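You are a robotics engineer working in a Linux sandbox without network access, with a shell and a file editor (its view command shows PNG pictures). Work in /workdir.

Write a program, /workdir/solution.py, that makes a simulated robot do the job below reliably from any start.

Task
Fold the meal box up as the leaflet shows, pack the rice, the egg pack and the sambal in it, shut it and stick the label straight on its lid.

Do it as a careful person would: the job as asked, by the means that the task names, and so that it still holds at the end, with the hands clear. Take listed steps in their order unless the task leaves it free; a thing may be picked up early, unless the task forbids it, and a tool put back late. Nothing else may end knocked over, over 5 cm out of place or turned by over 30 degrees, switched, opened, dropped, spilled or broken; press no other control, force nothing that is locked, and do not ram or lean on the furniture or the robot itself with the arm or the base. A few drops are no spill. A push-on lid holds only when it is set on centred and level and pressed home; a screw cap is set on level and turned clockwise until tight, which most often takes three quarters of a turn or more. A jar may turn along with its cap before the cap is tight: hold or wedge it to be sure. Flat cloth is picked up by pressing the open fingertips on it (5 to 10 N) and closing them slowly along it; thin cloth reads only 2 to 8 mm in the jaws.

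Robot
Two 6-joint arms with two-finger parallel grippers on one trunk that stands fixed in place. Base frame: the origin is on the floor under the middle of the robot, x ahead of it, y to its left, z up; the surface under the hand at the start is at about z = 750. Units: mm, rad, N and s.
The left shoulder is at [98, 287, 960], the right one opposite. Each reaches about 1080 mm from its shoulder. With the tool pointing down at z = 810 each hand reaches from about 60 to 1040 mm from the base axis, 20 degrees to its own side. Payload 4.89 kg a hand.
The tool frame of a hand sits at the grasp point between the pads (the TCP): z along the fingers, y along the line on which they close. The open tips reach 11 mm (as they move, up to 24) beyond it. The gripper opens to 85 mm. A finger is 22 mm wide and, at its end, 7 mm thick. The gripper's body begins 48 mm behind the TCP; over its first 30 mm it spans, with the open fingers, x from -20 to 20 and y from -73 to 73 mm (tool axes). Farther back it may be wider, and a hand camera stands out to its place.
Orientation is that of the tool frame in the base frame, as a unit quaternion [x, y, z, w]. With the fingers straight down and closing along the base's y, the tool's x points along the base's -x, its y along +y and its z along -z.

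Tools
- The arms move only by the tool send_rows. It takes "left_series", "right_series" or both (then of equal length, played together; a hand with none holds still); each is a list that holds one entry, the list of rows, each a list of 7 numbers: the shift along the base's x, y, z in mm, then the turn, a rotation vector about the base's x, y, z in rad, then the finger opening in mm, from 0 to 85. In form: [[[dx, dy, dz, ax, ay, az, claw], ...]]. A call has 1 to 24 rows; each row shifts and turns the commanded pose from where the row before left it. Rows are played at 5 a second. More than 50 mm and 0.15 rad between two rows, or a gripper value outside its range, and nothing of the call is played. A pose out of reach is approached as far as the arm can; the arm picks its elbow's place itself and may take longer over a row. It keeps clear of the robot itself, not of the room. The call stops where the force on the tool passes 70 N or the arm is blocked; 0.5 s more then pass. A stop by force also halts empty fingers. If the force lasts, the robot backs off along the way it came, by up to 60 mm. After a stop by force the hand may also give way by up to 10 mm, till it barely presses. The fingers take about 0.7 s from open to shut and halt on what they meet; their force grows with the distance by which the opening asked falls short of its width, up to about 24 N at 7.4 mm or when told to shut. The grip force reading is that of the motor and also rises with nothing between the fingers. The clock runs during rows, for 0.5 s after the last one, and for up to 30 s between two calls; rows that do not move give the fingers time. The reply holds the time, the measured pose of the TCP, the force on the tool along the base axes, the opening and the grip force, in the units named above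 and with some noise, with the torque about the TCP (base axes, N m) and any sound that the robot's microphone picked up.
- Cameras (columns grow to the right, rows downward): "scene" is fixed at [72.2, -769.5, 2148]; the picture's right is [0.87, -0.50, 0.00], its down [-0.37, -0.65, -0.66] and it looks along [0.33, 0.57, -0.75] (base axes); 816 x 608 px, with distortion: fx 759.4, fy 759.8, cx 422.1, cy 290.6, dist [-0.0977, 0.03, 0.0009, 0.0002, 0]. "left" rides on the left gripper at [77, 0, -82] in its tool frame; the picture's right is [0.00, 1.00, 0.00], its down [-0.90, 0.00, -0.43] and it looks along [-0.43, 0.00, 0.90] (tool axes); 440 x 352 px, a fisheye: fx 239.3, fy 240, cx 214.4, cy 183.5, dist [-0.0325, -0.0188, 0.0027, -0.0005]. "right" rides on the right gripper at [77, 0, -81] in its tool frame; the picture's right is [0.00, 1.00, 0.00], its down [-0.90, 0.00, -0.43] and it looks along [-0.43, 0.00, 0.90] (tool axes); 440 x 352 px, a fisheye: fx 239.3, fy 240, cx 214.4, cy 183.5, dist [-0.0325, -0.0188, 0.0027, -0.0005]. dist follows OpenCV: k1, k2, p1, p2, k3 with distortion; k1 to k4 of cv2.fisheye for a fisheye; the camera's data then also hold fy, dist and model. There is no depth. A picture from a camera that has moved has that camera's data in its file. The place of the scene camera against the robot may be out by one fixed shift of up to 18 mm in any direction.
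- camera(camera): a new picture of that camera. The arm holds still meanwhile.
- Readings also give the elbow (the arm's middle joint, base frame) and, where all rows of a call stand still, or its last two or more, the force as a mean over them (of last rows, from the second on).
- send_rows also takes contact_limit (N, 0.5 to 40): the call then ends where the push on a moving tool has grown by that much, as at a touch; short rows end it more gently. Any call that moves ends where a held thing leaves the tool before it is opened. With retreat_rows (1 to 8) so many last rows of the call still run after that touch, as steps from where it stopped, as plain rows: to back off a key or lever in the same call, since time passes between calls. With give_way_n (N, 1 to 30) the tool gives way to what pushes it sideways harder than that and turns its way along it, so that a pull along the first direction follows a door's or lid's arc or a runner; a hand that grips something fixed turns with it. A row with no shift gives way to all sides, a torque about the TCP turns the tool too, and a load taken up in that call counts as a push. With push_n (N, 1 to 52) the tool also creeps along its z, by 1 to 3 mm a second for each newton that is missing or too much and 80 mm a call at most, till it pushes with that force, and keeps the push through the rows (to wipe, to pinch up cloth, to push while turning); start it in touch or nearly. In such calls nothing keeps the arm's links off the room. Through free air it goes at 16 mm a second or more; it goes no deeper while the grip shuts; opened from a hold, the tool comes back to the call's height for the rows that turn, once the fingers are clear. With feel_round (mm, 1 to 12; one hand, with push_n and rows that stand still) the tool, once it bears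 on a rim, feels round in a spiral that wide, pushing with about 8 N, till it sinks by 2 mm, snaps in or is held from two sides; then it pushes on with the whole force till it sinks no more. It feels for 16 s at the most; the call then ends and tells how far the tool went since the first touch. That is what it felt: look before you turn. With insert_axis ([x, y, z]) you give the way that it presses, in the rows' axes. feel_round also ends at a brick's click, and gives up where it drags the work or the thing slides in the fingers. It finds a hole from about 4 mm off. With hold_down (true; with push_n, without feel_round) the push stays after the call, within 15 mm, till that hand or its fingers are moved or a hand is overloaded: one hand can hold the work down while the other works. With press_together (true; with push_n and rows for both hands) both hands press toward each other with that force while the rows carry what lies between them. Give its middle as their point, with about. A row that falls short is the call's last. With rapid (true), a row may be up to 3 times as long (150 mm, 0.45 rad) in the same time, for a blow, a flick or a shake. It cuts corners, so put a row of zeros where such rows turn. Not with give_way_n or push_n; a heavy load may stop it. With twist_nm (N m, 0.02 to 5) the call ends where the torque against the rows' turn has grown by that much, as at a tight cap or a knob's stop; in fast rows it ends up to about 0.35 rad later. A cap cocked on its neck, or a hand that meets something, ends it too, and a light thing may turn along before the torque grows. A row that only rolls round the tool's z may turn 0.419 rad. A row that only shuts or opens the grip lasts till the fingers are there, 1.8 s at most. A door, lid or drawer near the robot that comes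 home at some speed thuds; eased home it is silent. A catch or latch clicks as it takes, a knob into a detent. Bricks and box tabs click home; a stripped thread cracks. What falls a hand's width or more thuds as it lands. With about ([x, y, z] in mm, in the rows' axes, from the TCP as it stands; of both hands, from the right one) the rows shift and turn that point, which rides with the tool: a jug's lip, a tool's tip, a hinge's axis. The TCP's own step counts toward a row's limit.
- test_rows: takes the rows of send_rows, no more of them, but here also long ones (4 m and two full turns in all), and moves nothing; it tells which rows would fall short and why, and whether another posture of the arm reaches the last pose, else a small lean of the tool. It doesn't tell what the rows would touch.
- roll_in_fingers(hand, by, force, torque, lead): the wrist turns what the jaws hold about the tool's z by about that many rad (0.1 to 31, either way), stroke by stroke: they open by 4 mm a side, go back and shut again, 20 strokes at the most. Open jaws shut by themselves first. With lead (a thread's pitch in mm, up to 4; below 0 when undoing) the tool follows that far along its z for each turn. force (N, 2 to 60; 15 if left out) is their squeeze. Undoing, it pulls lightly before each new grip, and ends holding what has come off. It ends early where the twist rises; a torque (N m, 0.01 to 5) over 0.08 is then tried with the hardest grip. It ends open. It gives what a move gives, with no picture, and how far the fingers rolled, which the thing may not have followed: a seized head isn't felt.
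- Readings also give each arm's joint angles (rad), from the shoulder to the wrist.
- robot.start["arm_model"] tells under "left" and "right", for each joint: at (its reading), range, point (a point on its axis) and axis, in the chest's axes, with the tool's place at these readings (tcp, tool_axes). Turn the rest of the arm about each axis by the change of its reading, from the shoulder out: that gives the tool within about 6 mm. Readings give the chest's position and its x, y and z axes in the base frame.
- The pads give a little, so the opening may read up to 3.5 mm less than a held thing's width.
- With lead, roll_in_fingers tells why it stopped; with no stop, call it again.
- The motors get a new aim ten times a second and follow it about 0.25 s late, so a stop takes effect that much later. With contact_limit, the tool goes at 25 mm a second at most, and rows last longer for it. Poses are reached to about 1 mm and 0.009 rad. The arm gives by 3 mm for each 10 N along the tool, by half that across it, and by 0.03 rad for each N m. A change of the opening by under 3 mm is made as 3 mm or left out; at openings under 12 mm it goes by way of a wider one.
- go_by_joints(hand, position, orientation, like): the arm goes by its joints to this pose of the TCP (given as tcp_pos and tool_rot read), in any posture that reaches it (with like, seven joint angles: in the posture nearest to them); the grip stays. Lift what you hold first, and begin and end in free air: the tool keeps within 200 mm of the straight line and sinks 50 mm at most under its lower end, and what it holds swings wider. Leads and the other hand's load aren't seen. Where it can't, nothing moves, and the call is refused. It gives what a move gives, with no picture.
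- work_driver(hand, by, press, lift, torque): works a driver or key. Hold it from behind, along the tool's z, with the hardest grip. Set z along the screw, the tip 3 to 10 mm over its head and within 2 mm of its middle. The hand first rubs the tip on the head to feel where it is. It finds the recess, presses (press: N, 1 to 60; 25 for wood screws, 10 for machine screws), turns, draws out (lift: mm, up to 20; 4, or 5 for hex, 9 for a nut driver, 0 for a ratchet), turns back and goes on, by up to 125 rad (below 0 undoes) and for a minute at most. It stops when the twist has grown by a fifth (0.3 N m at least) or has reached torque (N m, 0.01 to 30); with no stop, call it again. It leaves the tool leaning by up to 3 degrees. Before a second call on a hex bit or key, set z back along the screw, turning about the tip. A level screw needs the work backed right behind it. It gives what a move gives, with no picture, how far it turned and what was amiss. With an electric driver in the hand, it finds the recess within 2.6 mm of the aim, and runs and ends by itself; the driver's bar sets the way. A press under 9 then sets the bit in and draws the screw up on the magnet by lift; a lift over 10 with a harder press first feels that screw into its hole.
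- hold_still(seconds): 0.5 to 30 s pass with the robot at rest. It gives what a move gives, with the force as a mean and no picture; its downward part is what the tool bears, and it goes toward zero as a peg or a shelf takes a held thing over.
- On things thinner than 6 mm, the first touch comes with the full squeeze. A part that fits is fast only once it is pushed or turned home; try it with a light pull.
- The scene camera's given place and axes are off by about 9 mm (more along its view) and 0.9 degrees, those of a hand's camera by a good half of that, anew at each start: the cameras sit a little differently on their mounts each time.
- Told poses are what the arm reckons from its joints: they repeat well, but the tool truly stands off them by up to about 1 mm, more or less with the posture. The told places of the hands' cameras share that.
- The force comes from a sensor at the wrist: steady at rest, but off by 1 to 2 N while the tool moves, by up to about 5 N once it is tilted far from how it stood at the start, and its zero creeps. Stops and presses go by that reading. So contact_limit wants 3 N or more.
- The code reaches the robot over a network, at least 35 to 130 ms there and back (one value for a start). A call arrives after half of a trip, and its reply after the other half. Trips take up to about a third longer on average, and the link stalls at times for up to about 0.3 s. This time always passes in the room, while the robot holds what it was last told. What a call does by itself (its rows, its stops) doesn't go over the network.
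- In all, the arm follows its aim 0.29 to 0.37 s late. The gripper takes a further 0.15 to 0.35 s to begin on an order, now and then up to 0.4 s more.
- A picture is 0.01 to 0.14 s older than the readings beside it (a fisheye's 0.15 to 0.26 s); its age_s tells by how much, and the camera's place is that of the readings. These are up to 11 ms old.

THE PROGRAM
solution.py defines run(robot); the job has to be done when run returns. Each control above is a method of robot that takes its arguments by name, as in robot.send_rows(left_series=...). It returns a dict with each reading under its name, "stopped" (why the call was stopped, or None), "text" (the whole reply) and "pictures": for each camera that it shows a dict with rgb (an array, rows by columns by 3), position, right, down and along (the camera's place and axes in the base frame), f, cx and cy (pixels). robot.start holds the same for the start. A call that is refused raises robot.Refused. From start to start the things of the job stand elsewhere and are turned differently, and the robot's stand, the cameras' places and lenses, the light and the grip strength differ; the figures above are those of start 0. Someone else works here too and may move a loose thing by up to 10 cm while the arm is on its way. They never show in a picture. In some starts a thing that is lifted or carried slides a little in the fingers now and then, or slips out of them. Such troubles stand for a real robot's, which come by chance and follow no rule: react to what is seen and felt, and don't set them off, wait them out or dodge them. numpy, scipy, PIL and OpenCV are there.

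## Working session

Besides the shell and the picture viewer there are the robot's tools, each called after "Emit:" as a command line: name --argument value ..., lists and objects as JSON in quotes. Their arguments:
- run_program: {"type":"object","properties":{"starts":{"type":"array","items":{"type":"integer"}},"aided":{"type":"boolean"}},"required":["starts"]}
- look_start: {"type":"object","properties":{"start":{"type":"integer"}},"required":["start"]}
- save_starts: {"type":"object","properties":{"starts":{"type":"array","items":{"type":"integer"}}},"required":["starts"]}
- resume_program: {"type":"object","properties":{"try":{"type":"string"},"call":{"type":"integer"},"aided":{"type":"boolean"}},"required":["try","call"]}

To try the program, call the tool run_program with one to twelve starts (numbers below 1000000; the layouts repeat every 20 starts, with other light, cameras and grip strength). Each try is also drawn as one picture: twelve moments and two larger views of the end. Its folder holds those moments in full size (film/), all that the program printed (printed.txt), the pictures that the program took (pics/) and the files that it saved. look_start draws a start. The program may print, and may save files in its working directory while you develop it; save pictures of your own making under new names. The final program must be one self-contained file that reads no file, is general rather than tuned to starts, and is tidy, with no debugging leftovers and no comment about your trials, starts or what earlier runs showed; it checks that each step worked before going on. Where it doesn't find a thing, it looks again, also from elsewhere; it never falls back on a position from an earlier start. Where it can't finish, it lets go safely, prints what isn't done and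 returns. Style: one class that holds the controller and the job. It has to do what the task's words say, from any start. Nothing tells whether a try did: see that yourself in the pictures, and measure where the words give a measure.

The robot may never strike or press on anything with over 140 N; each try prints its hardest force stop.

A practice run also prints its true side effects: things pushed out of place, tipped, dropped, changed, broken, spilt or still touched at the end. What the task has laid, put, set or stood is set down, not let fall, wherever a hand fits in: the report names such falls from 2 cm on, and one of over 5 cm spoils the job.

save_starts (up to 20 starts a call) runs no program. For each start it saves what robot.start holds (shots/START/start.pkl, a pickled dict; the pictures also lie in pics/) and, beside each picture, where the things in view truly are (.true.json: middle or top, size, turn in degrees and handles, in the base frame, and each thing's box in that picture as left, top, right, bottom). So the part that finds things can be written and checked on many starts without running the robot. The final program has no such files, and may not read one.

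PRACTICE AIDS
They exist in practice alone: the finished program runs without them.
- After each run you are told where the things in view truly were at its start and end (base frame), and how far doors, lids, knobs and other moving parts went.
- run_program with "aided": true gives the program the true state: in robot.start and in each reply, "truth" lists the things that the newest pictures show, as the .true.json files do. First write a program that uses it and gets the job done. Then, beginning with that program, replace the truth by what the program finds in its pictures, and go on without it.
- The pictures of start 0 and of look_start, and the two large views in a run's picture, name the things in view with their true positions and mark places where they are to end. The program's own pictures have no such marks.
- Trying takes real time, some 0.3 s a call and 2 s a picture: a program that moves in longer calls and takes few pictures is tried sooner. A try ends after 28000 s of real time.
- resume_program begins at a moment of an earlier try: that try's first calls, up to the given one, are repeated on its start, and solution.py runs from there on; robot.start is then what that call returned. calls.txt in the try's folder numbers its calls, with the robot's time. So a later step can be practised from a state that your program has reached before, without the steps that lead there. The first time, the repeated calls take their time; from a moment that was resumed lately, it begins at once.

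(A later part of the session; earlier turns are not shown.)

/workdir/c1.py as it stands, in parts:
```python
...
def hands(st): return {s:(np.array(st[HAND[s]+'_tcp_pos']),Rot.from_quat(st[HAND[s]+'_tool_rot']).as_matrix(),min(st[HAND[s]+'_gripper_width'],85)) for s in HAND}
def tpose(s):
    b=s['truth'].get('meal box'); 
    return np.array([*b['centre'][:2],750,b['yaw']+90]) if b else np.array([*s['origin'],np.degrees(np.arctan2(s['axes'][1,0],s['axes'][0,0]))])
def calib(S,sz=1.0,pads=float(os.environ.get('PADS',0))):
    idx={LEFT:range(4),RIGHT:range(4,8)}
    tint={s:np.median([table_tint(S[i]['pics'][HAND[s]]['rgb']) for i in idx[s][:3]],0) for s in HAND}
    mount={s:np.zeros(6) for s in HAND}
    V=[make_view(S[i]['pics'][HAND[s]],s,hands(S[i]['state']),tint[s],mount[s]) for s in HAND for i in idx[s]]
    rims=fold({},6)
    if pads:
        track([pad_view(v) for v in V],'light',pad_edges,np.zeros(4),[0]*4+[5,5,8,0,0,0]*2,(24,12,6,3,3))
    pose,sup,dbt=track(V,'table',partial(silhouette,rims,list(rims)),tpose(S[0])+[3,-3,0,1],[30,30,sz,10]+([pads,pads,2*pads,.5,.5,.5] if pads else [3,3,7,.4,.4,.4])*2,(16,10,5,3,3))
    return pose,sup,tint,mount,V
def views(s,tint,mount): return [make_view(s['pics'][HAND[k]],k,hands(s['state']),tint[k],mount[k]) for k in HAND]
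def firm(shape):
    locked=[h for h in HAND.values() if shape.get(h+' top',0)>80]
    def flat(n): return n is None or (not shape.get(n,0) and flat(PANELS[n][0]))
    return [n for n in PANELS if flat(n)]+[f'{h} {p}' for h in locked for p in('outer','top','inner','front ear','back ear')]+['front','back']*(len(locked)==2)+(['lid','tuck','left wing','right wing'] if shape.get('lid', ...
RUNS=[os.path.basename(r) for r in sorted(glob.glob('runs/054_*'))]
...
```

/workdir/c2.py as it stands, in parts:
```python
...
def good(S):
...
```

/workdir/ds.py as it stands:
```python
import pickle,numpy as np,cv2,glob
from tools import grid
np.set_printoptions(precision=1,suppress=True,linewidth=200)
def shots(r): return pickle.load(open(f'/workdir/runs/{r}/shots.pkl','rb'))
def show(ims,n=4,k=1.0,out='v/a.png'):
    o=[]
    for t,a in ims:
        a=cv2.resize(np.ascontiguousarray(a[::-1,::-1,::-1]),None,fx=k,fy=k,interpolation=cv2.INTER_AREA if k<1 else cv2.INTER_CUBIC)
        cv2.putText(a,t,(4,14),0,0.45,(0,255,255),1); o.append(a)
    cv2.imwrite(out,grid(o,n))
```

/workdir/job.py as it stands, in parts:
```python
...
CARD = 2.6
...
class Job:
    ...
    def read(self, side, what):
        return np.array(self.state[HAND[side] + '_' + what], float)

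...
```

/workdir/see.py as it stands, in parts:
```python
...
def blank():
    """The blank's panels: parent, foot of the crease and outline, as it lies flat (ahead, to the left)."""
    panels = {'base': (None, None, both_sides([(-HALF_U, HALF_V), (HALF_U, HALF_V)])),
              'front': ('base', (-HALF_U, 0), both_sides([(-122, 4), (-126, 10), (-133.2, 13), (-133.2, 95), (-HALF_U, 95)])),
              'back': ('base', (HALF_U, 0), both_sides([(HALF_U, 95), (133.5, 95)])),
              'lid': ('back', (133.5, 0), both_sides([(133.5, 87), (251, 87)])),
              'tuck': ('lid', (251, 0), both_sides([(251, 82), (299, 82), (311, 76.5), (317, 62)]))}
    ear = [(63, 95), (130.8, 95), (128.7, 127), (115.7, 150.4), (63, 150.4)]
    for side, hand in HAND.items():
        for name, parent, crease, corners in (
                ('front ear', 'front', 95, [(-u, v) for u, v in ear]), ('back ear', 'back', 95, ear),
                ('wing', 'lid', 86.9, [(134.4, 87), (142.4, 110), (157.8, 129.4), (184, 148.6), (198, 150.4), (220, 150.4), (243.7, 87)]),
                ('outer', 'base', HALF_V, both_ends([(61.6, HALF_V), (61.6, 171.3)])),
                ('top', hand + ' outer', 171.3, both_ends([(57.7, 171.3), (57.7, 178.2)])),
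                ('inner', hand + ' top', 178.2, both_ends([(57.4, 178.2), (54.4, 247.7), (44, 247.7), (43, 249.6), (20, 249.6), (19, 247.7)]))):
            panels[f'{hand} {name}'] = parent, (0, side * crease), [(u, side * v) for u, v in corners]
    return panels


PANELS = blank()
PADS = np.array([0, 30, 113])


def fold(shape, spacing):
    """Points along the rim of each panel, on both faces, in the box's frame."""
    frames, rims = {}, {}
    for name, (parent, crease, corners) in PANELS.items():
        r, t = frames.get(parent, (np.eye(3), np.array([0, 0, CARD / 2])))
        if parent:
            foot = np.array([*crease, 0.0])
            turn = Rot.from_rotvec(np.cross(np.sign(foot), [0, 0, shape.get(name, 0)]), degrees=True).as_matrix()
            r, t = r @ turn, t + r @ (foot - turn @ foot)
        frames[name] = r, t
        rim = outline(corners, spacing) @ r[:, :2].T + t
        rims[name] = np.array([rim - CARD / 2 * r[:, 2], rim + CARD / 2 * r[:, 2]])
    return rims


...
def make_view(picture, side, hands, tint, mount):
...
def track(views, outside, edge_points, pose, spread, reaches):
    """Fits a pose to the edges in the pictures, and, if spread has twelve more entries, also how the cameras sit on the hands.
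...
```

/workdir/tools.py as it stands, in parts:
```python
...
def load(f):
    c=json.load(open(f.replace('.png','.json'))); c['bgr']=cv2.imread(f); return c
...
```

View /workdir/v/a.png

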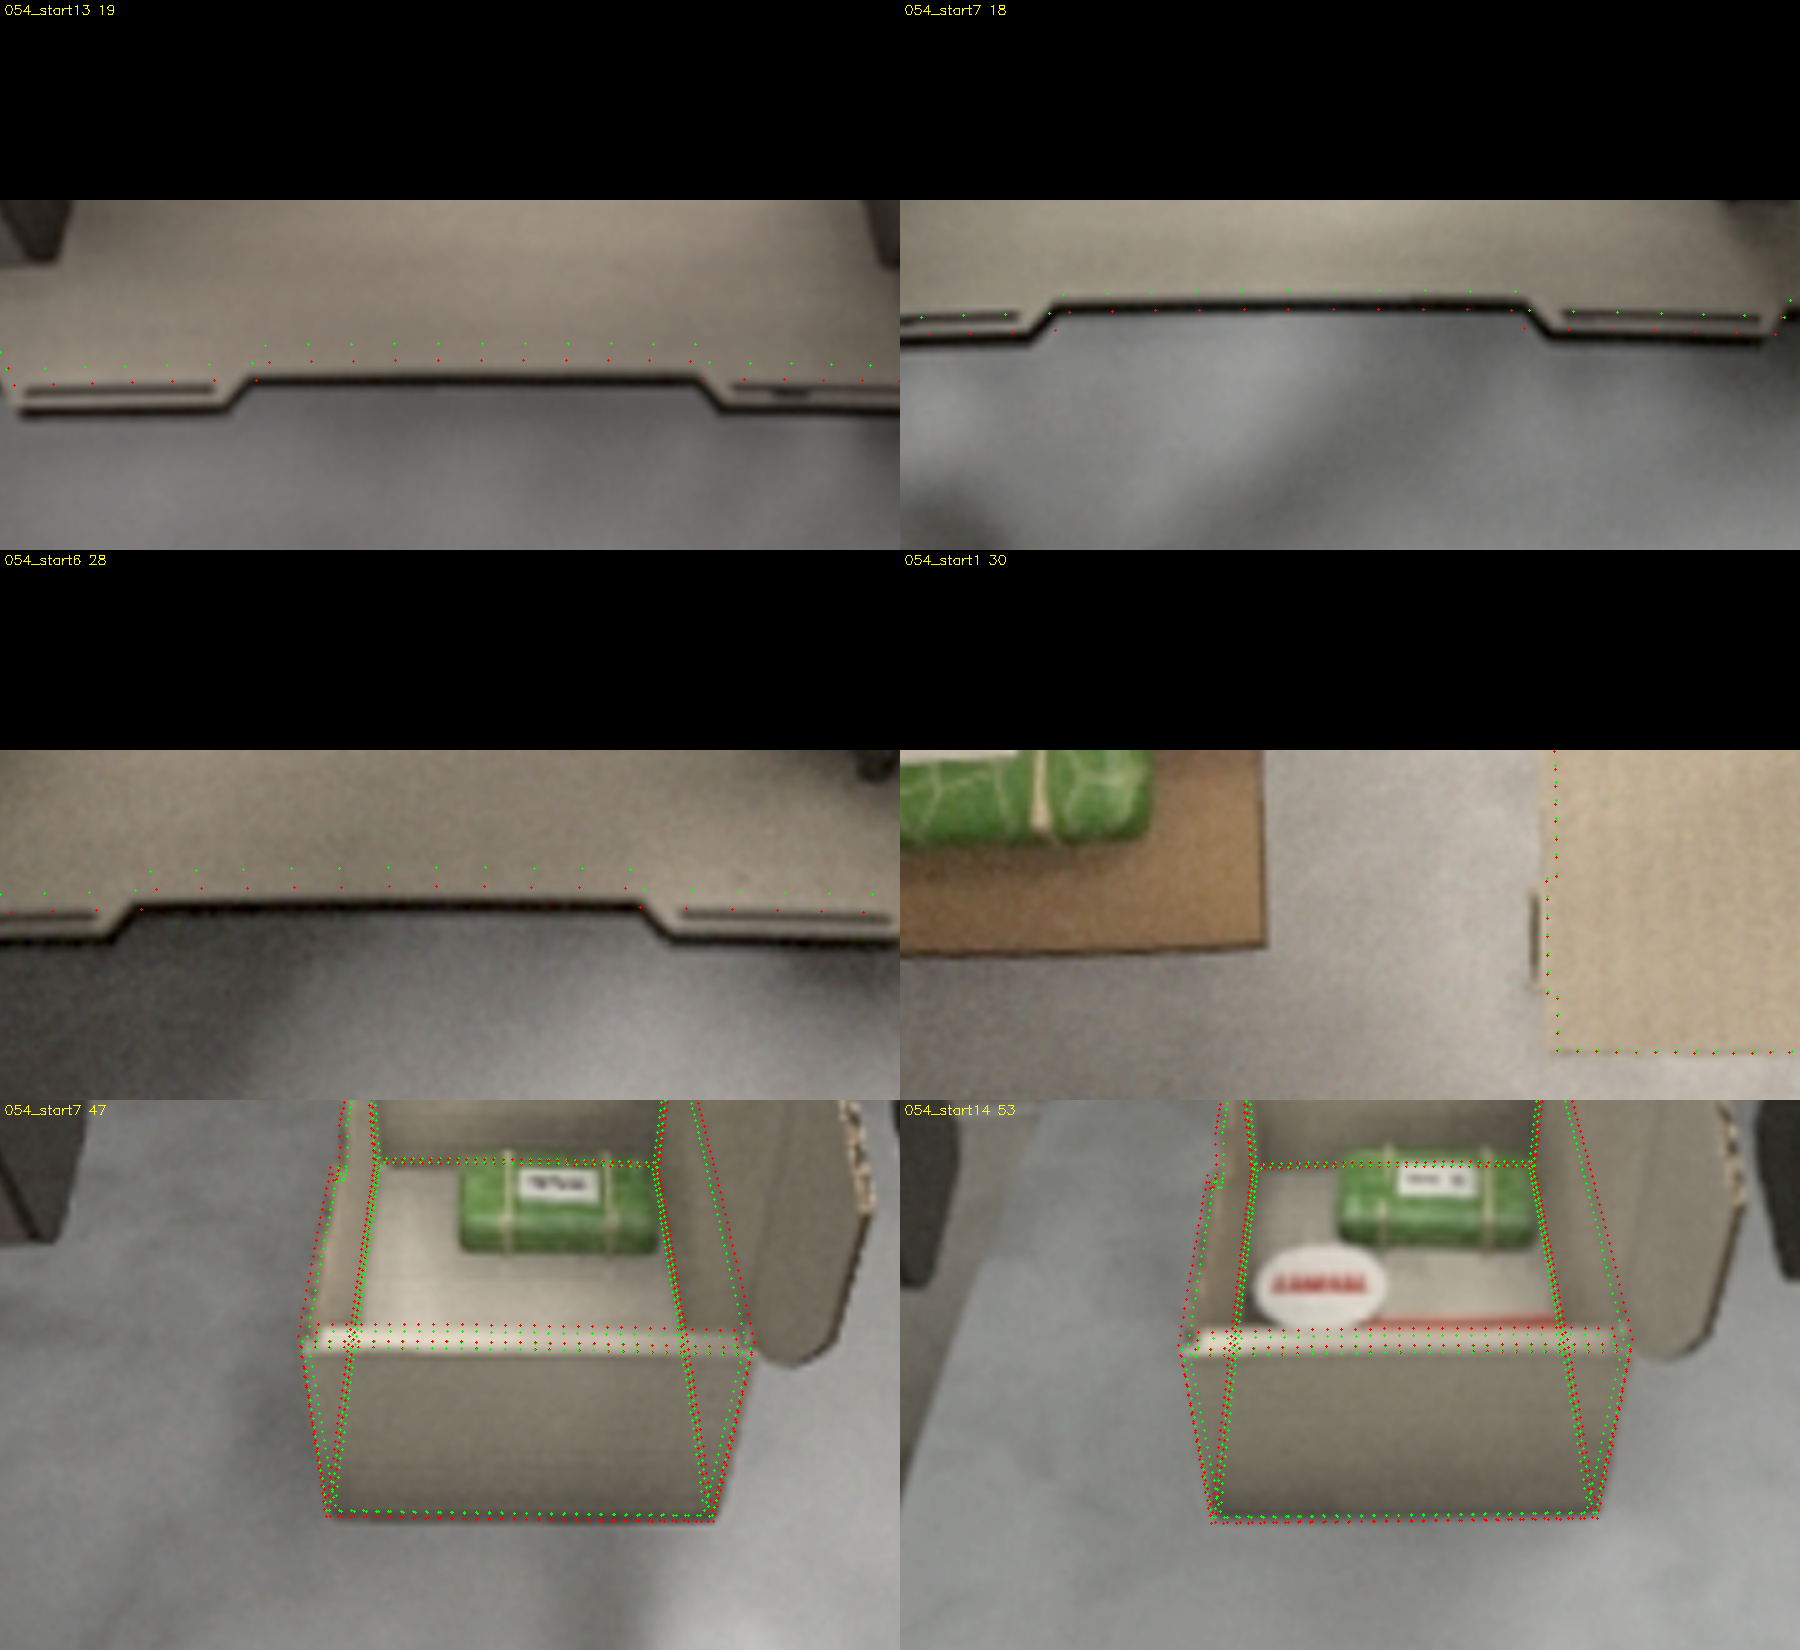

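```bash
cd /workdir; grep -h "side held\|base held" runs/054_start{13,7,6}/log.txt | cut -c1-150 | head -14; grep -h "^landed" runs/054_start{13,7,6}/log.txt | cut -c1-120 | head -6
python - <<'EOF'
s=open('see.py').read()
s=s.replace("rims[name] = np.array([rim - CARD / 2 * r[:, 2], rim + CARD / 2 * r[:, 2]])","rims[name] = np.maximum([rim - CARD / 2 * r[:, 2], rim + CARD / 2 * r[:, 2]], [-np.inf, -np.inf, LOW])")
s=s.replace("PANELS = blank()\n","PANELS = blank()\nimport os\nLOW=float(os.environ.get('LOW',0))\n")
s=s.replace("(54.4, 247.7), (44, 247.7), (43, 249.6), (20, 249.6), (19, 247.7)","(54.4, 248.2), (45, 248.2), (42.5, 251), (20, 251), (17.5, 248.2)")
open('see.py','w').write(s)
EOF
export OMP_NUM_THREADS=1; for L in 0 1.3 2.2; do LOW=$L PADS=0.4 python c2.py; done;  LOW=1.3 PADS=0 python c2.py
```

```text
base held #32 t=33.7 |l [-21.2 -1. 7.5] F[-2.4 -3.9 32.5] w31 |r [242.4 -125.2 110.7] F[-0.2 -0.4 0.1] w0 | 
side held #46 t=64.3 |l [0.5 228.1 -0. ] F[-2.5 -2.8 28.4] w85 |r [237. -113.8 37.9] F[0.9 -0.1 -0.2] w0 | B=30 box[-1.1 0.9 1. ] yaw0 tilt0
base held #73 t=102.8 |l [-21.6 0.5 7.5] F[-4.6 1.4 31.3] w31 |r [-147.5 -120.7 109.9] F[0. 0.1 0.2] w0 | B=83
side held #84 t=121.6 |l [0.3 227.7 -0. ] F[-3.7 1.6 27.7] w85 |r [-147.5 49.3 7.1] F[-2. 1.4 0.5] w0 | 
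side held #96 t=143.2 |l [0.5 228.2 0.3] F[-2.7 -0.8 27.8] w84 |r [-11.1 -239.7 230.1] F[0.4 -0.1 0.6] w85 | F=85
side held #129 t=194.6 |r [0.3 -227.2 0.3] F[-2.1 -3.4 27.8] w85 | B=85
side held #151 t=231.7 |l [-10.4 239.4 229.3] F[0.5 -1. 0.9] w85 | 
base held #32 t=36.6 |l [-21.6 0.4 7.7] F[-1.4 2.1 30.6] w32 |r [244. -124.2 111. ] F[0.2 -0. 0.2] w0 | 
side held #46 t=68.4 |l [-0.1 228.2 -0.1] F[-2.6 0.4 27.4] w86 |r [235.7 -113.1 36.1] F[-0.8 -0.6 0.1] w0 | B=27
base held #74 t=110.3 |l [-21.5 -0. 7.7] F[-2.6 3.9 31. ] w32 |r [-148. -120.1 110.7] F[0.3 -0. 0.3] w0 | B=83
side held #85 t=130.8 |l [0.4 228.3 -0.4] F[-2.2 3.7 27.8] w86 |r [-147.1 50.2 7.8] F[1.4 -0. -0.7] w0 | 
side held #98 t=154.0 |l [1.2 227.5 0.2] F[-1.3 2.1 26.2] w86 | F=85
side held #132 t=206.9 |r [0.9 -227.5 -0.4] F[-4. 4.4 27.9] w86 | B=87
side held #155 t=246.2 |l [-10.5 240. 230. ] F[0.1 -0.3 0.8] w85 | 
landed #37 t=39.3 |r [242.8 -125.4 0. ] F[-2.1 0.1 4.2] w0 | 
landed #78 t=108.1 |r [-146.5 -22.5 0. ] F[0.3 -1.2 5.6] w0 | 
landed #183 t=274.8 |l [-1. 261.3 -0.3] F[-2.6 1. 5.3] w0 | 
landed #220 t=329.0 |l [-6.2 25. 3.7] F[-6.9 0.2 28.3] w0 |r [0.2 -262.5 0. ] F[-1.8 1.3 3.4] w0 | 
landed #37 t=42.8 |r [244.4 -124.8 -0.4] F[1. -0.4 2.6] w0 | 
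landed #79 t=116.5 |l [-21.3 -0.1 7.7] F[-2.9 4.1 33.2] w32 |r [-147.2 -22.1 -0.1] F[1.2 -0.8 3.2] w0 | 
z [0.71 0.56 0.45 0.71 0.83 0.48 0.28 1.   0.75 0.5  0.95 0.93]
308 294 mean [ 0.22 -0.08  0.03] rms [0.77 1.05 0.37] max [2.38 3.27 1.28]
z [ 0.39  0.38  0.22  0.41  0.63  0.34 -0.03  0.68  0.43  0.11  0.6   0.54]
308 293 mean [ 0.25 -0.1   0.03] rms [0.81 1.21 0.38] max [2.47 3.2  1.21]
z [ 0.24  0.25 -0.01  0.27  0.4   0.18 -0.22  0.5   0.19 -0.09  0.47  0.36]
308 294 mean [ 0.27 -0.15  0.04] rms [0.89 1.43 0.4 ] max [3.13 3.92 1.28]
z [ 0.05  0.04  0.49  0.03  0.54  0.53 -0.    0.81  0.52  0.39  0.35  0.86]
308 294 mean [ 0.39 -0.09 -0.01] rms [0.9  1.18 0.38] max [3.23 3.36 1.27]
```

```bash
cd /workdir; cat > c5.py <<'EOF'
from c2 import *
def one(r):
    S=shots(r); x0,sup,tint,mount,V=calib(S); out=[]
    for i,s,sh,bad in good(S):
        if bad: break
        t=tpose(s); t[2]=x0[2]
        for v in views(s,tint,mount):
            c=v['side']
            if i<8 and (i<4)!=(c>0): continue
            F=np.array(s['state'][HAND[c]+'_force']); v['position']=v['position']+F*float(os.environ.get('K',0))*(np.linalg.norm(F)>6)
            p,sup,d=track([v],'table',partial(silhouette,fold(sh,6),firm(sh)),t,[15,15,0,5],(8,4,3))
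            if sup<0.4 or d>4: continue
            e=p-t; e[:3]=s['axes'].T@e[:3]; q=s['axes'].T@(v['hand'][0]-t[:3]); a=s['axes'].T@v['hand'][1][:,0]
            st='box' if sum(sh.get(h+' top',0)>80 for h in HAND.values())==2 else 'half' if 'left top' in sh else 'flat'
            out.append(((st,int(round(q[0]/50)*50),int(round(q[1]*c/50)*50),int(round(q[2]/50)*50),int(round(np.degrees(np.arctan2(a[1]*c,-a[0]))/45)*45)),e[[0,1,3]]*[1,c,c]))
    return out
if __name__=='__main__':
    with Pool(2) as p: O=sum(p.map(one,RUNS),[])
    D={}
    for k,e in O: D.setdefault(k,[]).append(e)
    for k in sorted(D):
        if len(D[k])>5: print(k,len(D[k]),np.mean(D[k],0),np.std(D[k],0))
    print(np.sqrt(np.mean([e**2 for k,e in O],0)).round(2).tolist())
EOF
export OMP_NUM_THREADS=1; K=0.09 LOW=1.3 PADS=0.4 python c5.py;  K=0 LOW=1.3 PADS=0.4 python c5.py | grep " 0, 90)\|^\["
```

```text
('box', -50, 0, 200, 0) 9 [-0.6 -0.6  0.2] [0.6 1.3 0.3]
('box', 0, 50, 200, 90) 6 [-1.5 -0.9  0. ] [0.8 0.7 0.3]
('box', 0, 250, 250, 90) 80 [-0.   1.4 -0.4] [0.7 1.1 0.4]
('box', 50, 0, 250, 90) 15 [ 0.8 -0.2 -0.1] [0.5 0.7 0.3]
('box', 50, 0, 300, 90) 6 [ 1.  -0.6 -0.1] [0.5 1.6 0.3]
('flat', -150, 100, 150, 90) 18 [-0.8 -0.   0. ] [0.6 0.9 0.2]
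('flat', -100, 150, 150, 0) 15 [-0.4 -0.  -0.1] [0.8 0.7 0.3]
('flat', -50, 50, 150, 0) 8 [0.1 0.4 0. ] [0.6 0.6 0.5]
('flat', 0, 0, 50, 90) 12 [ -4.8 -10.8  -0.1] [1.2 3.6 0.4]
('flat', 0, 50, 150, 0) 16 [ 0.5  0.4 -0.1] [0.6 0.8 0.4]
('flat', 0, 100, 150, 90) 20 [ 0.1 -0.6  0. ] [0.7 1.1 0.4]
('flat', 0, 250, 0, 90) 71 [ 0.1 -0.   0.1] [1.5 0.7 0.4]
('flat', 0, 250, 150, 0) 8 [0.5 1.1 0. ] [1.  0.9 0.3]
('flat', 0, 250, 250, 90) 148 [ 0.1  0.6 -0. ] [0.8 0.9 0.3]
('flat', 50, 50, 250, 90) 24 [0.5 0.3 0. ] [0.6 0.9 0.4]
('flat', 50, 150, 150, 90) 22 [0.3 0.1 0. ] [0.5 0.7 0.4]
('flat', 100, 0, 300, 90) 18 [ 0.4 -1.3 -0.2] [0.7 1.2 0.3]
('flat', 100, 0, 350, 0) 24 [ 0.6 -0.1 -0. ] [0.6 0.6 0.4]
('flat', 100, 200, 150, 0) 16 [ 0.8 -0.4 -0.1] [0.8 0.7 0.3]
('flat', 250, 100, 50, 90) 10 [ 1.5 -0.1 -0.4] [2.2 3.1 0.5]
('flat', 250, 100, 150, 90) 20 [ 1.7  1.  -0.3] [1.1 0.7 0.3]
('half', 0, 250, 150, 0) 6 [-0.7  1.4 -0.1] [0.8 1.1 0.5]
[1.28, 2.1, 0.4]
('flat', 0, 250, 0, 90) 71 [0.2 1.6 0.1] [0.8 0.7 0.3]
[1.02, 1.52, 0.39]
```

```bash
cd /workdir; sed -i "s/v\['position'\]=v\['position'\]+F\*float(os.environ.get('K',0))\*(np.linalg.norm(F)>6)/pass/" c5.py
python - <<'EOF'
s=open('c1.py').read()
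s=s.replace("def views(s,tint,mount): return [make_view(s['pics'][HAND[k]],k,hands(s['state']),tint[k],mount[k]) for k in HAND]","""def views(s,tint,mount):
    V=[make_view(s['pics'][HAND[k]],k,hands(s['state']),tint[k],mount[k]) for k in HAND]
    for v in V: v['position']=v['position']+[0,0,0.09*max(s['state'][HAND[v['side']]+'_force'][2]-3,0)]
    return V""")
open('c1.py','w').write(s)
s=open('c2.py').read()
s=s.replace("        bad=[","        if 'right top' in sh: sh['front']=float(os.environ.get('FR',89)); sh['back']=90\n        bad=[")
open('c2.py','w').write(s)
EOF
export OMP_NUM_THREADS=1; FR=91 LOW=0.5 PADS=0.4 python c5.py | grep "box\|, 0, 90)\|0, 50, 90\|^\[\|250, 250"; FR=90 LOW=0 PADS=0.4 python c5.py | grep "box\|, 0, 90)\|0, 50, 90\|^\[\|250, 250";  FR=90.5 LOW=0 PADS=0.4 python c2.py 1
```

```text
('box', -50, 0, 200, 0) 9 [-0.3 -0.5  0.2] [0.6 1.4 0.3]
('box', 0, 50, 200, 90) 6 [-0.7 -0.7  0. ] [0.8 0.7 0.3]
('box', 0, 250, 250, 90) 80 [-1.5  1.3 -1. ] [0.7 1.1 0.4]
('box', 50, 0, 250, 90) 15 [-1.5 -0.1 -0.1] [0.6 0.7 0.3]
('box', 50, 0, 300, 90) 6 [-1.5 -0.6 -0.1] [0.5 1.5 0.3]
('flat', 0, 0, 50, 90) 15 [-3.9 -9.7 -0. ] [1.2 2.8 0.4]
('flat', 0, 250, 0, 90) 72 [ 0.3 -0.3  0.1] [1.3 0.7 0.3]
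('flat', 0, 250, 250, 90) 148 [0.1 0.5 0. ] [0.8 0.9 0.3]
('flat', 250, 100, 50, 90) 9 [ 1.  -0.3 -0.2] [2.4 3.1 0.5]
[1.33, 2.04, 0.51]
('box', -50, 0, 200, 0) 9 [-0.3 -0.5  0.2] [0.6 1.4 0.3]
('box', 0, 50, 200, 90) 6 [-0.3 -0.8 -0. ] [1.  0.7 0.3]
('box', 0, 250, 250, 90) 80 [-0.7  1.1 -0.5] [0.7 1.1 0.3]
('box', 50, 0, 250, 90) 15 [-0.3 -0.1 -0.1] [0.6 0.7 0.3]
('box', 50, 0, 300, 90) 6 [-0.2 -0.6 -0.2] [0.5 1.5 0.3]
('flat', 0, 0, 50, 90) 13 [-3.5 -9.8  0. ] [1.3 2.9 0.5]
('flat', 0, 250, 0, 90) 72 [ 0.3 -0.5  0.2] [1.3 0.7 0.3]
('flat', 0, 250, 250, 90) 148 [0.1 0.4 0. ] [0.8 0.9 0.3]
('flat', 250, 100, 50, 90) 10 [ 0.8  0.3 -0.1] [2.4 3.2 0.5]
[1.16, 1.96, 0.41]
z [0.71 0.56 0.45 0.71 0.83 0.48 0.28 1.   0.75 0.5  0.95 0.93]
308 293 mean [-0.06 -0.06  0.06] rms [0.84 1.01 0.39] max [2.49 3.19 1.05]
1 31 held [1.48 2.33 0.53] s1.00 d1.2
1 32 side lifted [-1.02 -1.74  0.07] s0.89 d14.7
1 47 packed [-2.3  -1.38  0.79] s0.92 d0.7
1 58 lid shut [-0.74  2.84  0.07] s0.72 d0.4
11 20 side held [ 1.32 -0.27  0.3 ] s0.98 d3.2
13 16 side held [ 0.49 -0.24 -0.1 ] s0.99 d2.6
13 34 side lifted [ 1.65 -3.49  0.2 ] s1.00 d14.8
14 10 side held [  4.04 -15.37   0.24] s0.08 d1.0
14 16 side held [ 0.32 -2.32  0.18] s0.88 d3.3
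14 18 side held [ 0.77 -0.23  0.18] s0.45 d0.7
14 32 side lifted [ 0.05 -1.82  0.02] s0.62 d15.0
14 36 side lifted [-0.34  0.51 -0.63] s0.38 d0.9
14 39 rolled [-0.66 -0.55  0.92] s0.90 d0.7
14 41 packed [-0.58 -2.4   0.6 ] s0.94 d0.3
14 43 packed [-0.57 -0.5   0.93] s0.90 d0.7
14 48 gripped [-1.2  -0.92  1.01] s0.74 d0.4
14 53 wing done [-0.22 -3.19  0.26] s0.89 d0.5
16 16 side held [ 0.26 -0.5  -0.05] s0.66 d3.3
18 10 side held [-2.49  0.51  0.32] s0.61 d0.8
19 8 start [ 1.26  1.39 -1.05] s0.61 d0.3
19 16 side held [-0.95 -0.06  0.1 ] s1.00 d3.4
6 16 side held [-0.97  0.32  0.27] s0.73 d3.1
7 34 side lifted [ 1.49 -4.59  0.44] s0.92 d14.5
7 38 slid [-2.38 -1.93  0.72] s0.91 d0.9
7 39 held [-0.77 -2.78  0.47] s0.78 d0.7
7 40 side lifted [ 0.02 -1.95  0.2 ] s0.15 d3.5
7 42 rolled [ 1.12 -2.39 -0.39] s0.65 d0.5
7 43 rolled [-0.68 -2.58  0.84] s0.81 d0.7
7 46 packed [ 0.68 -2.44 -0.21] s0.52 d0.5
7 47 packed [ 1.6  -2.39 -0.7 ] s0.49 d0.6
7 48 gripped [ 1.59 -2.32 -0.07] s0.76 d0.4
7 51 packed [ 0.49 -2.35 -0.01] s0.37 d0.5
7 63 lid shut [-0.76 -2.35 -0.37] s0.81 d0.5
9 16 side held [ 1.41 -1.14  0.25] s0.99 d3.0
9 20 ear done [-0.11 -0.63  0.2 ] s0.47 d0.6
```

```bash
cd /workdir; python - <<'EOF'
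s=open('see.py').read()
s=s.replace("np.maximum([rim - CARD / 2 * r[:, 2], rim + CARD / 2 * r[:, 2]], [-np.inf, -np.inf, LOW])","np.array([rim - CARD / 2 * r[:, 2], rim + CARD / 2 * r[:, 2]])").replace("import os\nLOW=float(os.environ.get('LOW',0))\n","")
open('see.py','w').write(s)
EOF
sed -i "s/os.environ.get('PADS',0)/os.environ.get('PADS',0.4)/" c1.py; sed -i "s/'FR',89/'FR',88.5/" c2.py
python - <<'EOF'
from c1 import *
ims=[]
for r,L in (('1',(39,47,59)),('14',(38,43,60)),('7',(43,51,69))):
    S=shots('054_start'+r)
    for i in L:
        i=min(i,len(S)-1); c='right' if 58<i<62 else 'left'; ims.append((f"{r} {i} {S[i]['tag']}",S[i]['pics'][c]['rgb']))
show(ims,3,1.4)
print([(r[9:],[i for i,s in enumerate(shots(r)) if s['tag']=='gripped'],len(shots(r))) for r in RUNS])
T=shots('054_start1')[0]['truth']; print([T[k] for k in('rice','egg pack','sambal','label')])
EOF
```

```text
[('0', [40, 44, 48], 65), ('1', [40, 44, 48], 65), ('11', [46, 50, 54], 71), ('13', [46, 50, 54], 71), ('14', [40, 44, 48], 65), ('16', [41, 45, 49], 66), ('18', [46, 50, 54], 71), ('19', [42, 46, 50], 67), ('3', [44, 48, 52], 69), ('6', [46, 50, 54], 71), ('7', [44, 48, 52], 69), ('9', [40, 44, 48], 65)]
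[{'name': 'rice', 'centre': [581.0, 323.0, 768.0], 'size': [80.0, 50.0, 20.0], 'yaw': -95.0, 'tilt': 0, 'foot_top_z': [758.0, 778.0]}, {'name': 'egg pack', 'centre': [666.0, 315.0, 768.0], 'size': [70.0, 48.0, 21.0], 'yaw': -95.0, 'tilt': 0, 'foot_top_z': [758.0, 779.0]}, {'name': 'sambal', 'centre': [745.0, 307.0, 767.0], 'size': [47.0, 47.0, 19.0], 'yaw': -95.0, 'tilt': 0, 'foot_top_z': [758.0, 777.0]}, {'name': 'label', 'centre': [609.0, -349.0, 825.0], 'size': [100.0, 92.0, 0.0], 'yaw': -59.0, 'tilt': 0, 'foot_top_z': [824.0, 826.0]}]
```

View /workdir/v/a.png

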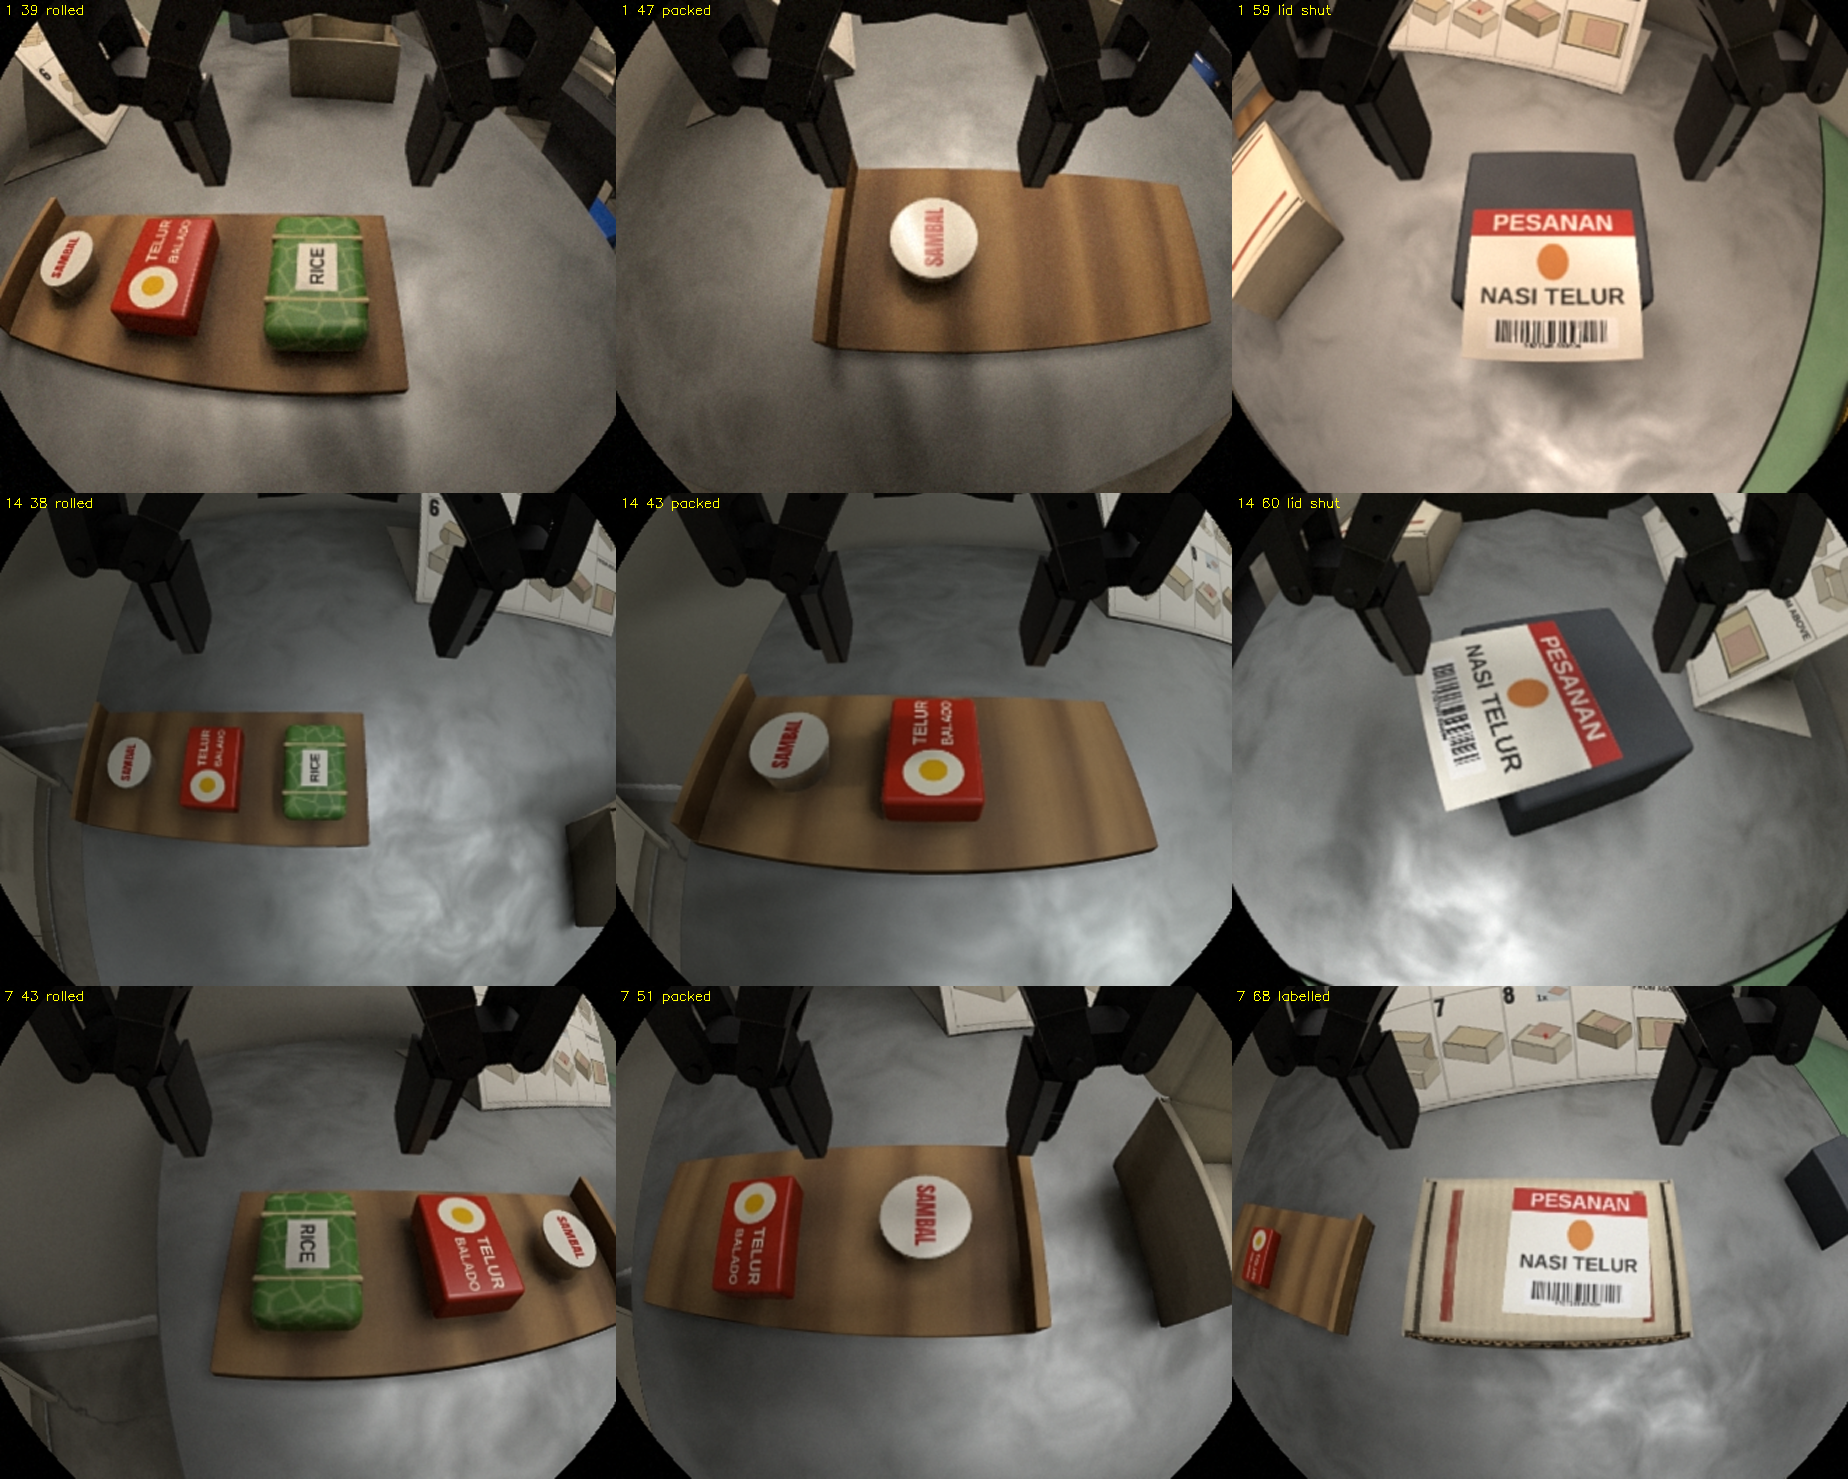

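```bash
cd /workdir; for r in 1 14 7; do grep -h "^scooped\|^pinched\|^turned\|^peel\|^over lid\|^laid\|^out\|^labelled\|^lid pressed\|^lid shut" runs/054_start$r/log.txt | cut -c1-220; echo; done; python - <<'EOF'
import json
d=json.load(open('/workdir/shots/3/pics/000_scene.true.json')); print(d.keys()); print([t['name'] for t in d['things']]); print({k:v for k,v in d.items() if k!='things'})
EOF
ls runs/054_start1 | head -20; head -c 1500 runs/054_start1/printed.txt
```

```text
lid pressed #316 t=510.7 |l [-54. 14.6 71.3] F[1.2 1.1 9.9] w42 | lid=91 tuck=88 box[-4.3 1.2 0. ] yaw2 tilt0
lid shut #319 t=515.9 |l [-9.2 240.8 229.8] F[-0.6 -0.6 0.1] w85 |r [-10.5 -240.2 229.9] F[-0.4 -0.1 -0.1] w85 | box[-4.3 1.2 0. ] yaw2 tilt0
scooped #331 t=526.7 |l [3.4 239.3 229.5] F[-0.3 -0.8 0.2] w85 |r [150.2 -334.5 88.9] F[-1.1 -0.3 -0.2] w30 | labe[147.4 -291.5 82. ] y-50 t0
pinched #332 t=528.7 | labe[147. -288.6 88. ] y-50 t0
turned #333 t=531.1 |r [157.5 -328.6 92. ] F[0.8 -0.6 -1.8] w0 | labe[146.3 -284.6 90. ] y-50 t0
peel #334 t=533.6 |r [160.2 -326.2 107.4] F[0.5 -0.3 0.3] w0 | labe[149.1 -283.2 99. ] y-51 t20
peeled #335 t=535.4 |r [172.7 -315. 192.4] F[0.5 -0.1 0.4] w0 | labe[150.4 -291.1 159. ] y-50 t93
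over lid #336 t=538.6 |l [10.3 40.7 189.5] F[-0.2 -0.3 0.6] w85 |r [-18.9 -55.7 146.8] F[-0.5 -0.1 0.6] w0 | labe[0.6 -23.2 119. ] y-86 t49
laid #339 t=544.0 |r [-29.7 -55.7 86.6] F[-0.5 0.5 0.7] w0 | Rtop=93 labe[4.6 -22.6 85. ] y-93 t2
out #345 t=552.5 |l [16.2 -20.7 77.7] F[-0.7 -0.3 7.4] w24 |r [-54.2 -56.1 97.1] F[-0.1 0.3 0.6] w8 | egg [22.4 -52.1 13. ] y2 t0 labe[1.6 -23. 74. ] y-93 t1
labelled #360 t=584.7 |l [-0.2 0.4 207.1] F[0.2 0.3 0.5] w85 |r [-10.2 -239.9 230.2] F[-0.8 -0.5 -0.1] w85 | samb[-26.7 -10.3 12. ] y0 t0 labe[1.6 -23. 74. ] y-93 t2

lid pressed #316 t=492.0 |l [-53.6 15. 71.8] F[0.9 2.3 10.3] w43 | tuck=88 lid=91
lid shut #319 t=497.1 |l [-9.8 239.6 229.5] F[-0.4 -0.3 0.5] w85 |r [-10.5 -240.3 230.5] F[0.4 0. -0.8] w85 | 
scooped #331 t=508.1 |r [140.7 -308.8 89.4] F[0.1 0.6 1.5] w30 | labe[152. -268. 82.] y-69 t0
pinched #332 t=510.0 | labe[152. -266. 88.] y-69 t0
turned #333 t=512.4 |r [149.5 -305.4 92. ] F[-2.1 -1.1 0.2] w0 | labe[152. -263. 90.] y-69 t0
peel #334 t=515.1 |r [153.2 -304.8 107.8] F[-0.4 -0.4 -0.5] w0 | labe[156. -262. 99.] y-69 t21
peeled #335 t=516.8 |r [169.6 -298.9 192.9] F[0. -0.2 -1.2] w0 | labe[156. -267. 160.] y-69 t93
over lid #336 t=519.7 |l [10.4 39.6 189.8] F[-0.7 0.6 0.7] w85 |r [-17.1 -55.4 147.4] F[-1.5 0.3 2.2] w0 | labe[4. -22. 121.] y-84 t49
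laid #339 t=525.0 |r [-28.4 -55.3 87.2] F[-1.6 0.1 2.3] w0 | labe[2. -21. 85.] y-91 t4
out #345 t=533.3 |l [15.3 -21.3 78.5] F[-1.3 0.9 7.8] w24 |r [-53.5 -55.5 97.2] F[-1.3 0.8 2.2] w8 | Rtop=92 box[0. 0. 0.] yaw-1 tilt0 rice[15. 54. 13.] y-4 t0 egg [20. -52. 13.] y1 t0 samb[-29. -9. 12.] y-1 t0 labe[1. -
labelled #360 t=564.6 |l [0.1 0.5 206.2] F[-0.2 0.5 0.2] w85 |r [-9.3 -239.2 230.1] F[0.2 0.4 -0.6] w85 | box[0. 0. 0.] yaw-1 tilt0 rice[16. 55. 13.] y-4 t0 egg [20. -51. 13.] y1 t0 samb[-29. -8. 12.] y-1 t0 labe[1. -21.

lid pressed #343 t=534.5 |l [-54. 15.3 85.3] F[1.4 2.2 10.3] w44 | samb[-34.1 -8. 14. ] y179 t5
lid shut #346 t=539.8 |l [-9.2 239.8 229.2] F[0.9 0.1 0.7] w85 |r [-10.3 -240.3 230.1] F[0.1 2.1 -0.8] w85 | samb[-33. -8.9 12. ] y179 t0
scooped #358 t=550.2 |r [34. -441.3 89.4] F[1.9 3.5 -0.4] w30 | labe[45.8 -398.1 81. ] y-69 t0
pinched #359 t=552.2 |r [34.7 -441.1 89.3] F[3.6 5. 0.8] w0 | labe[45.8 -398.1 87. ] y-69 t0
turned #360 t=554.6 |r [43.7 -437.7 92.8] F[1. 0.3 0.8] w0 | labe[45.5 -396.1 90. ] y-69 t0
peel #361 t=557.2 |r [46.9 -436.5 107.3] F[0.1 1.3 0.4] w0 | labe[49.6 -396.4 98. ] y-70 t19
peeled #362 t=559.0 |r [62. -430.3 192.1] F[0.3 1.2 -0.4] w0 | labe[49. -398.6 157. ] y-68 t93
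over lid #363 t=562.0 |l [10. 39.5 189.3] F[0.7 0.4 1.1] w85 |r [-17.8 -56.1 147.2] F[2. 4. 0.4] w0 | labe[2. -23. 119.] y-87 t49
laid #366 t=567.4 |r [-29.6 -56.4 94. ] F[2.3 2.9 15.7] w1 | rice[11.8 53.9 13. ] y177 t0 samb[-33.9 -9. 13. ] y179 t2 labe[5. -22.5 89. ] y-93 t7
out #372 t=576.9 |l [16.1 -20.6 77.8] F[0.2 3.2 7. ] w24 |r [-53.3 -55.9 97.3] F[2.2 4.6 0. ] w8 | lid=91 tuck=88 box[-2. -0.3 0. ] yaw-1 tilt0 samb[-29.8 -9.3 12. ] y177 t0 labe[1. -23.2 75. ] y-94 t2
labelled #387 t=610.3 |l [-0.5 0.4 206.5] F[-0.3 0. -0.1] w85 |r [-9.7 -240.2 230.3] F[0.8 1.5 -0.3] w85 | Lin=94 box[-1.3 -4.3 0. ] yaw-1 tilt0 rice[12.3 50.9 13. ] y177 t0 samb[-29.3 -12.3 12. ] y177 t0 labe[1.6 -26.1 

dict_keys(['time_s', 'things'])
['meal box', 'rice', 'meal box inside', 'egg pack', 'sambal', 'label', 'meal board', 'meal box right wall top', 'meal box right outer wall', 'meal box right inner wall', 'meal box right front ear', 'meal box right back ear', 'meal box front wall', 'meal box back wall', 'meal box right lid wing', 'meal box left front ear']
{'time_s': 0.0}
calls.txt
film
film.png
log.txt
pics
printed.txt
shots.pkl
solution.py
tape.pkl
last: labelled real 1695
```

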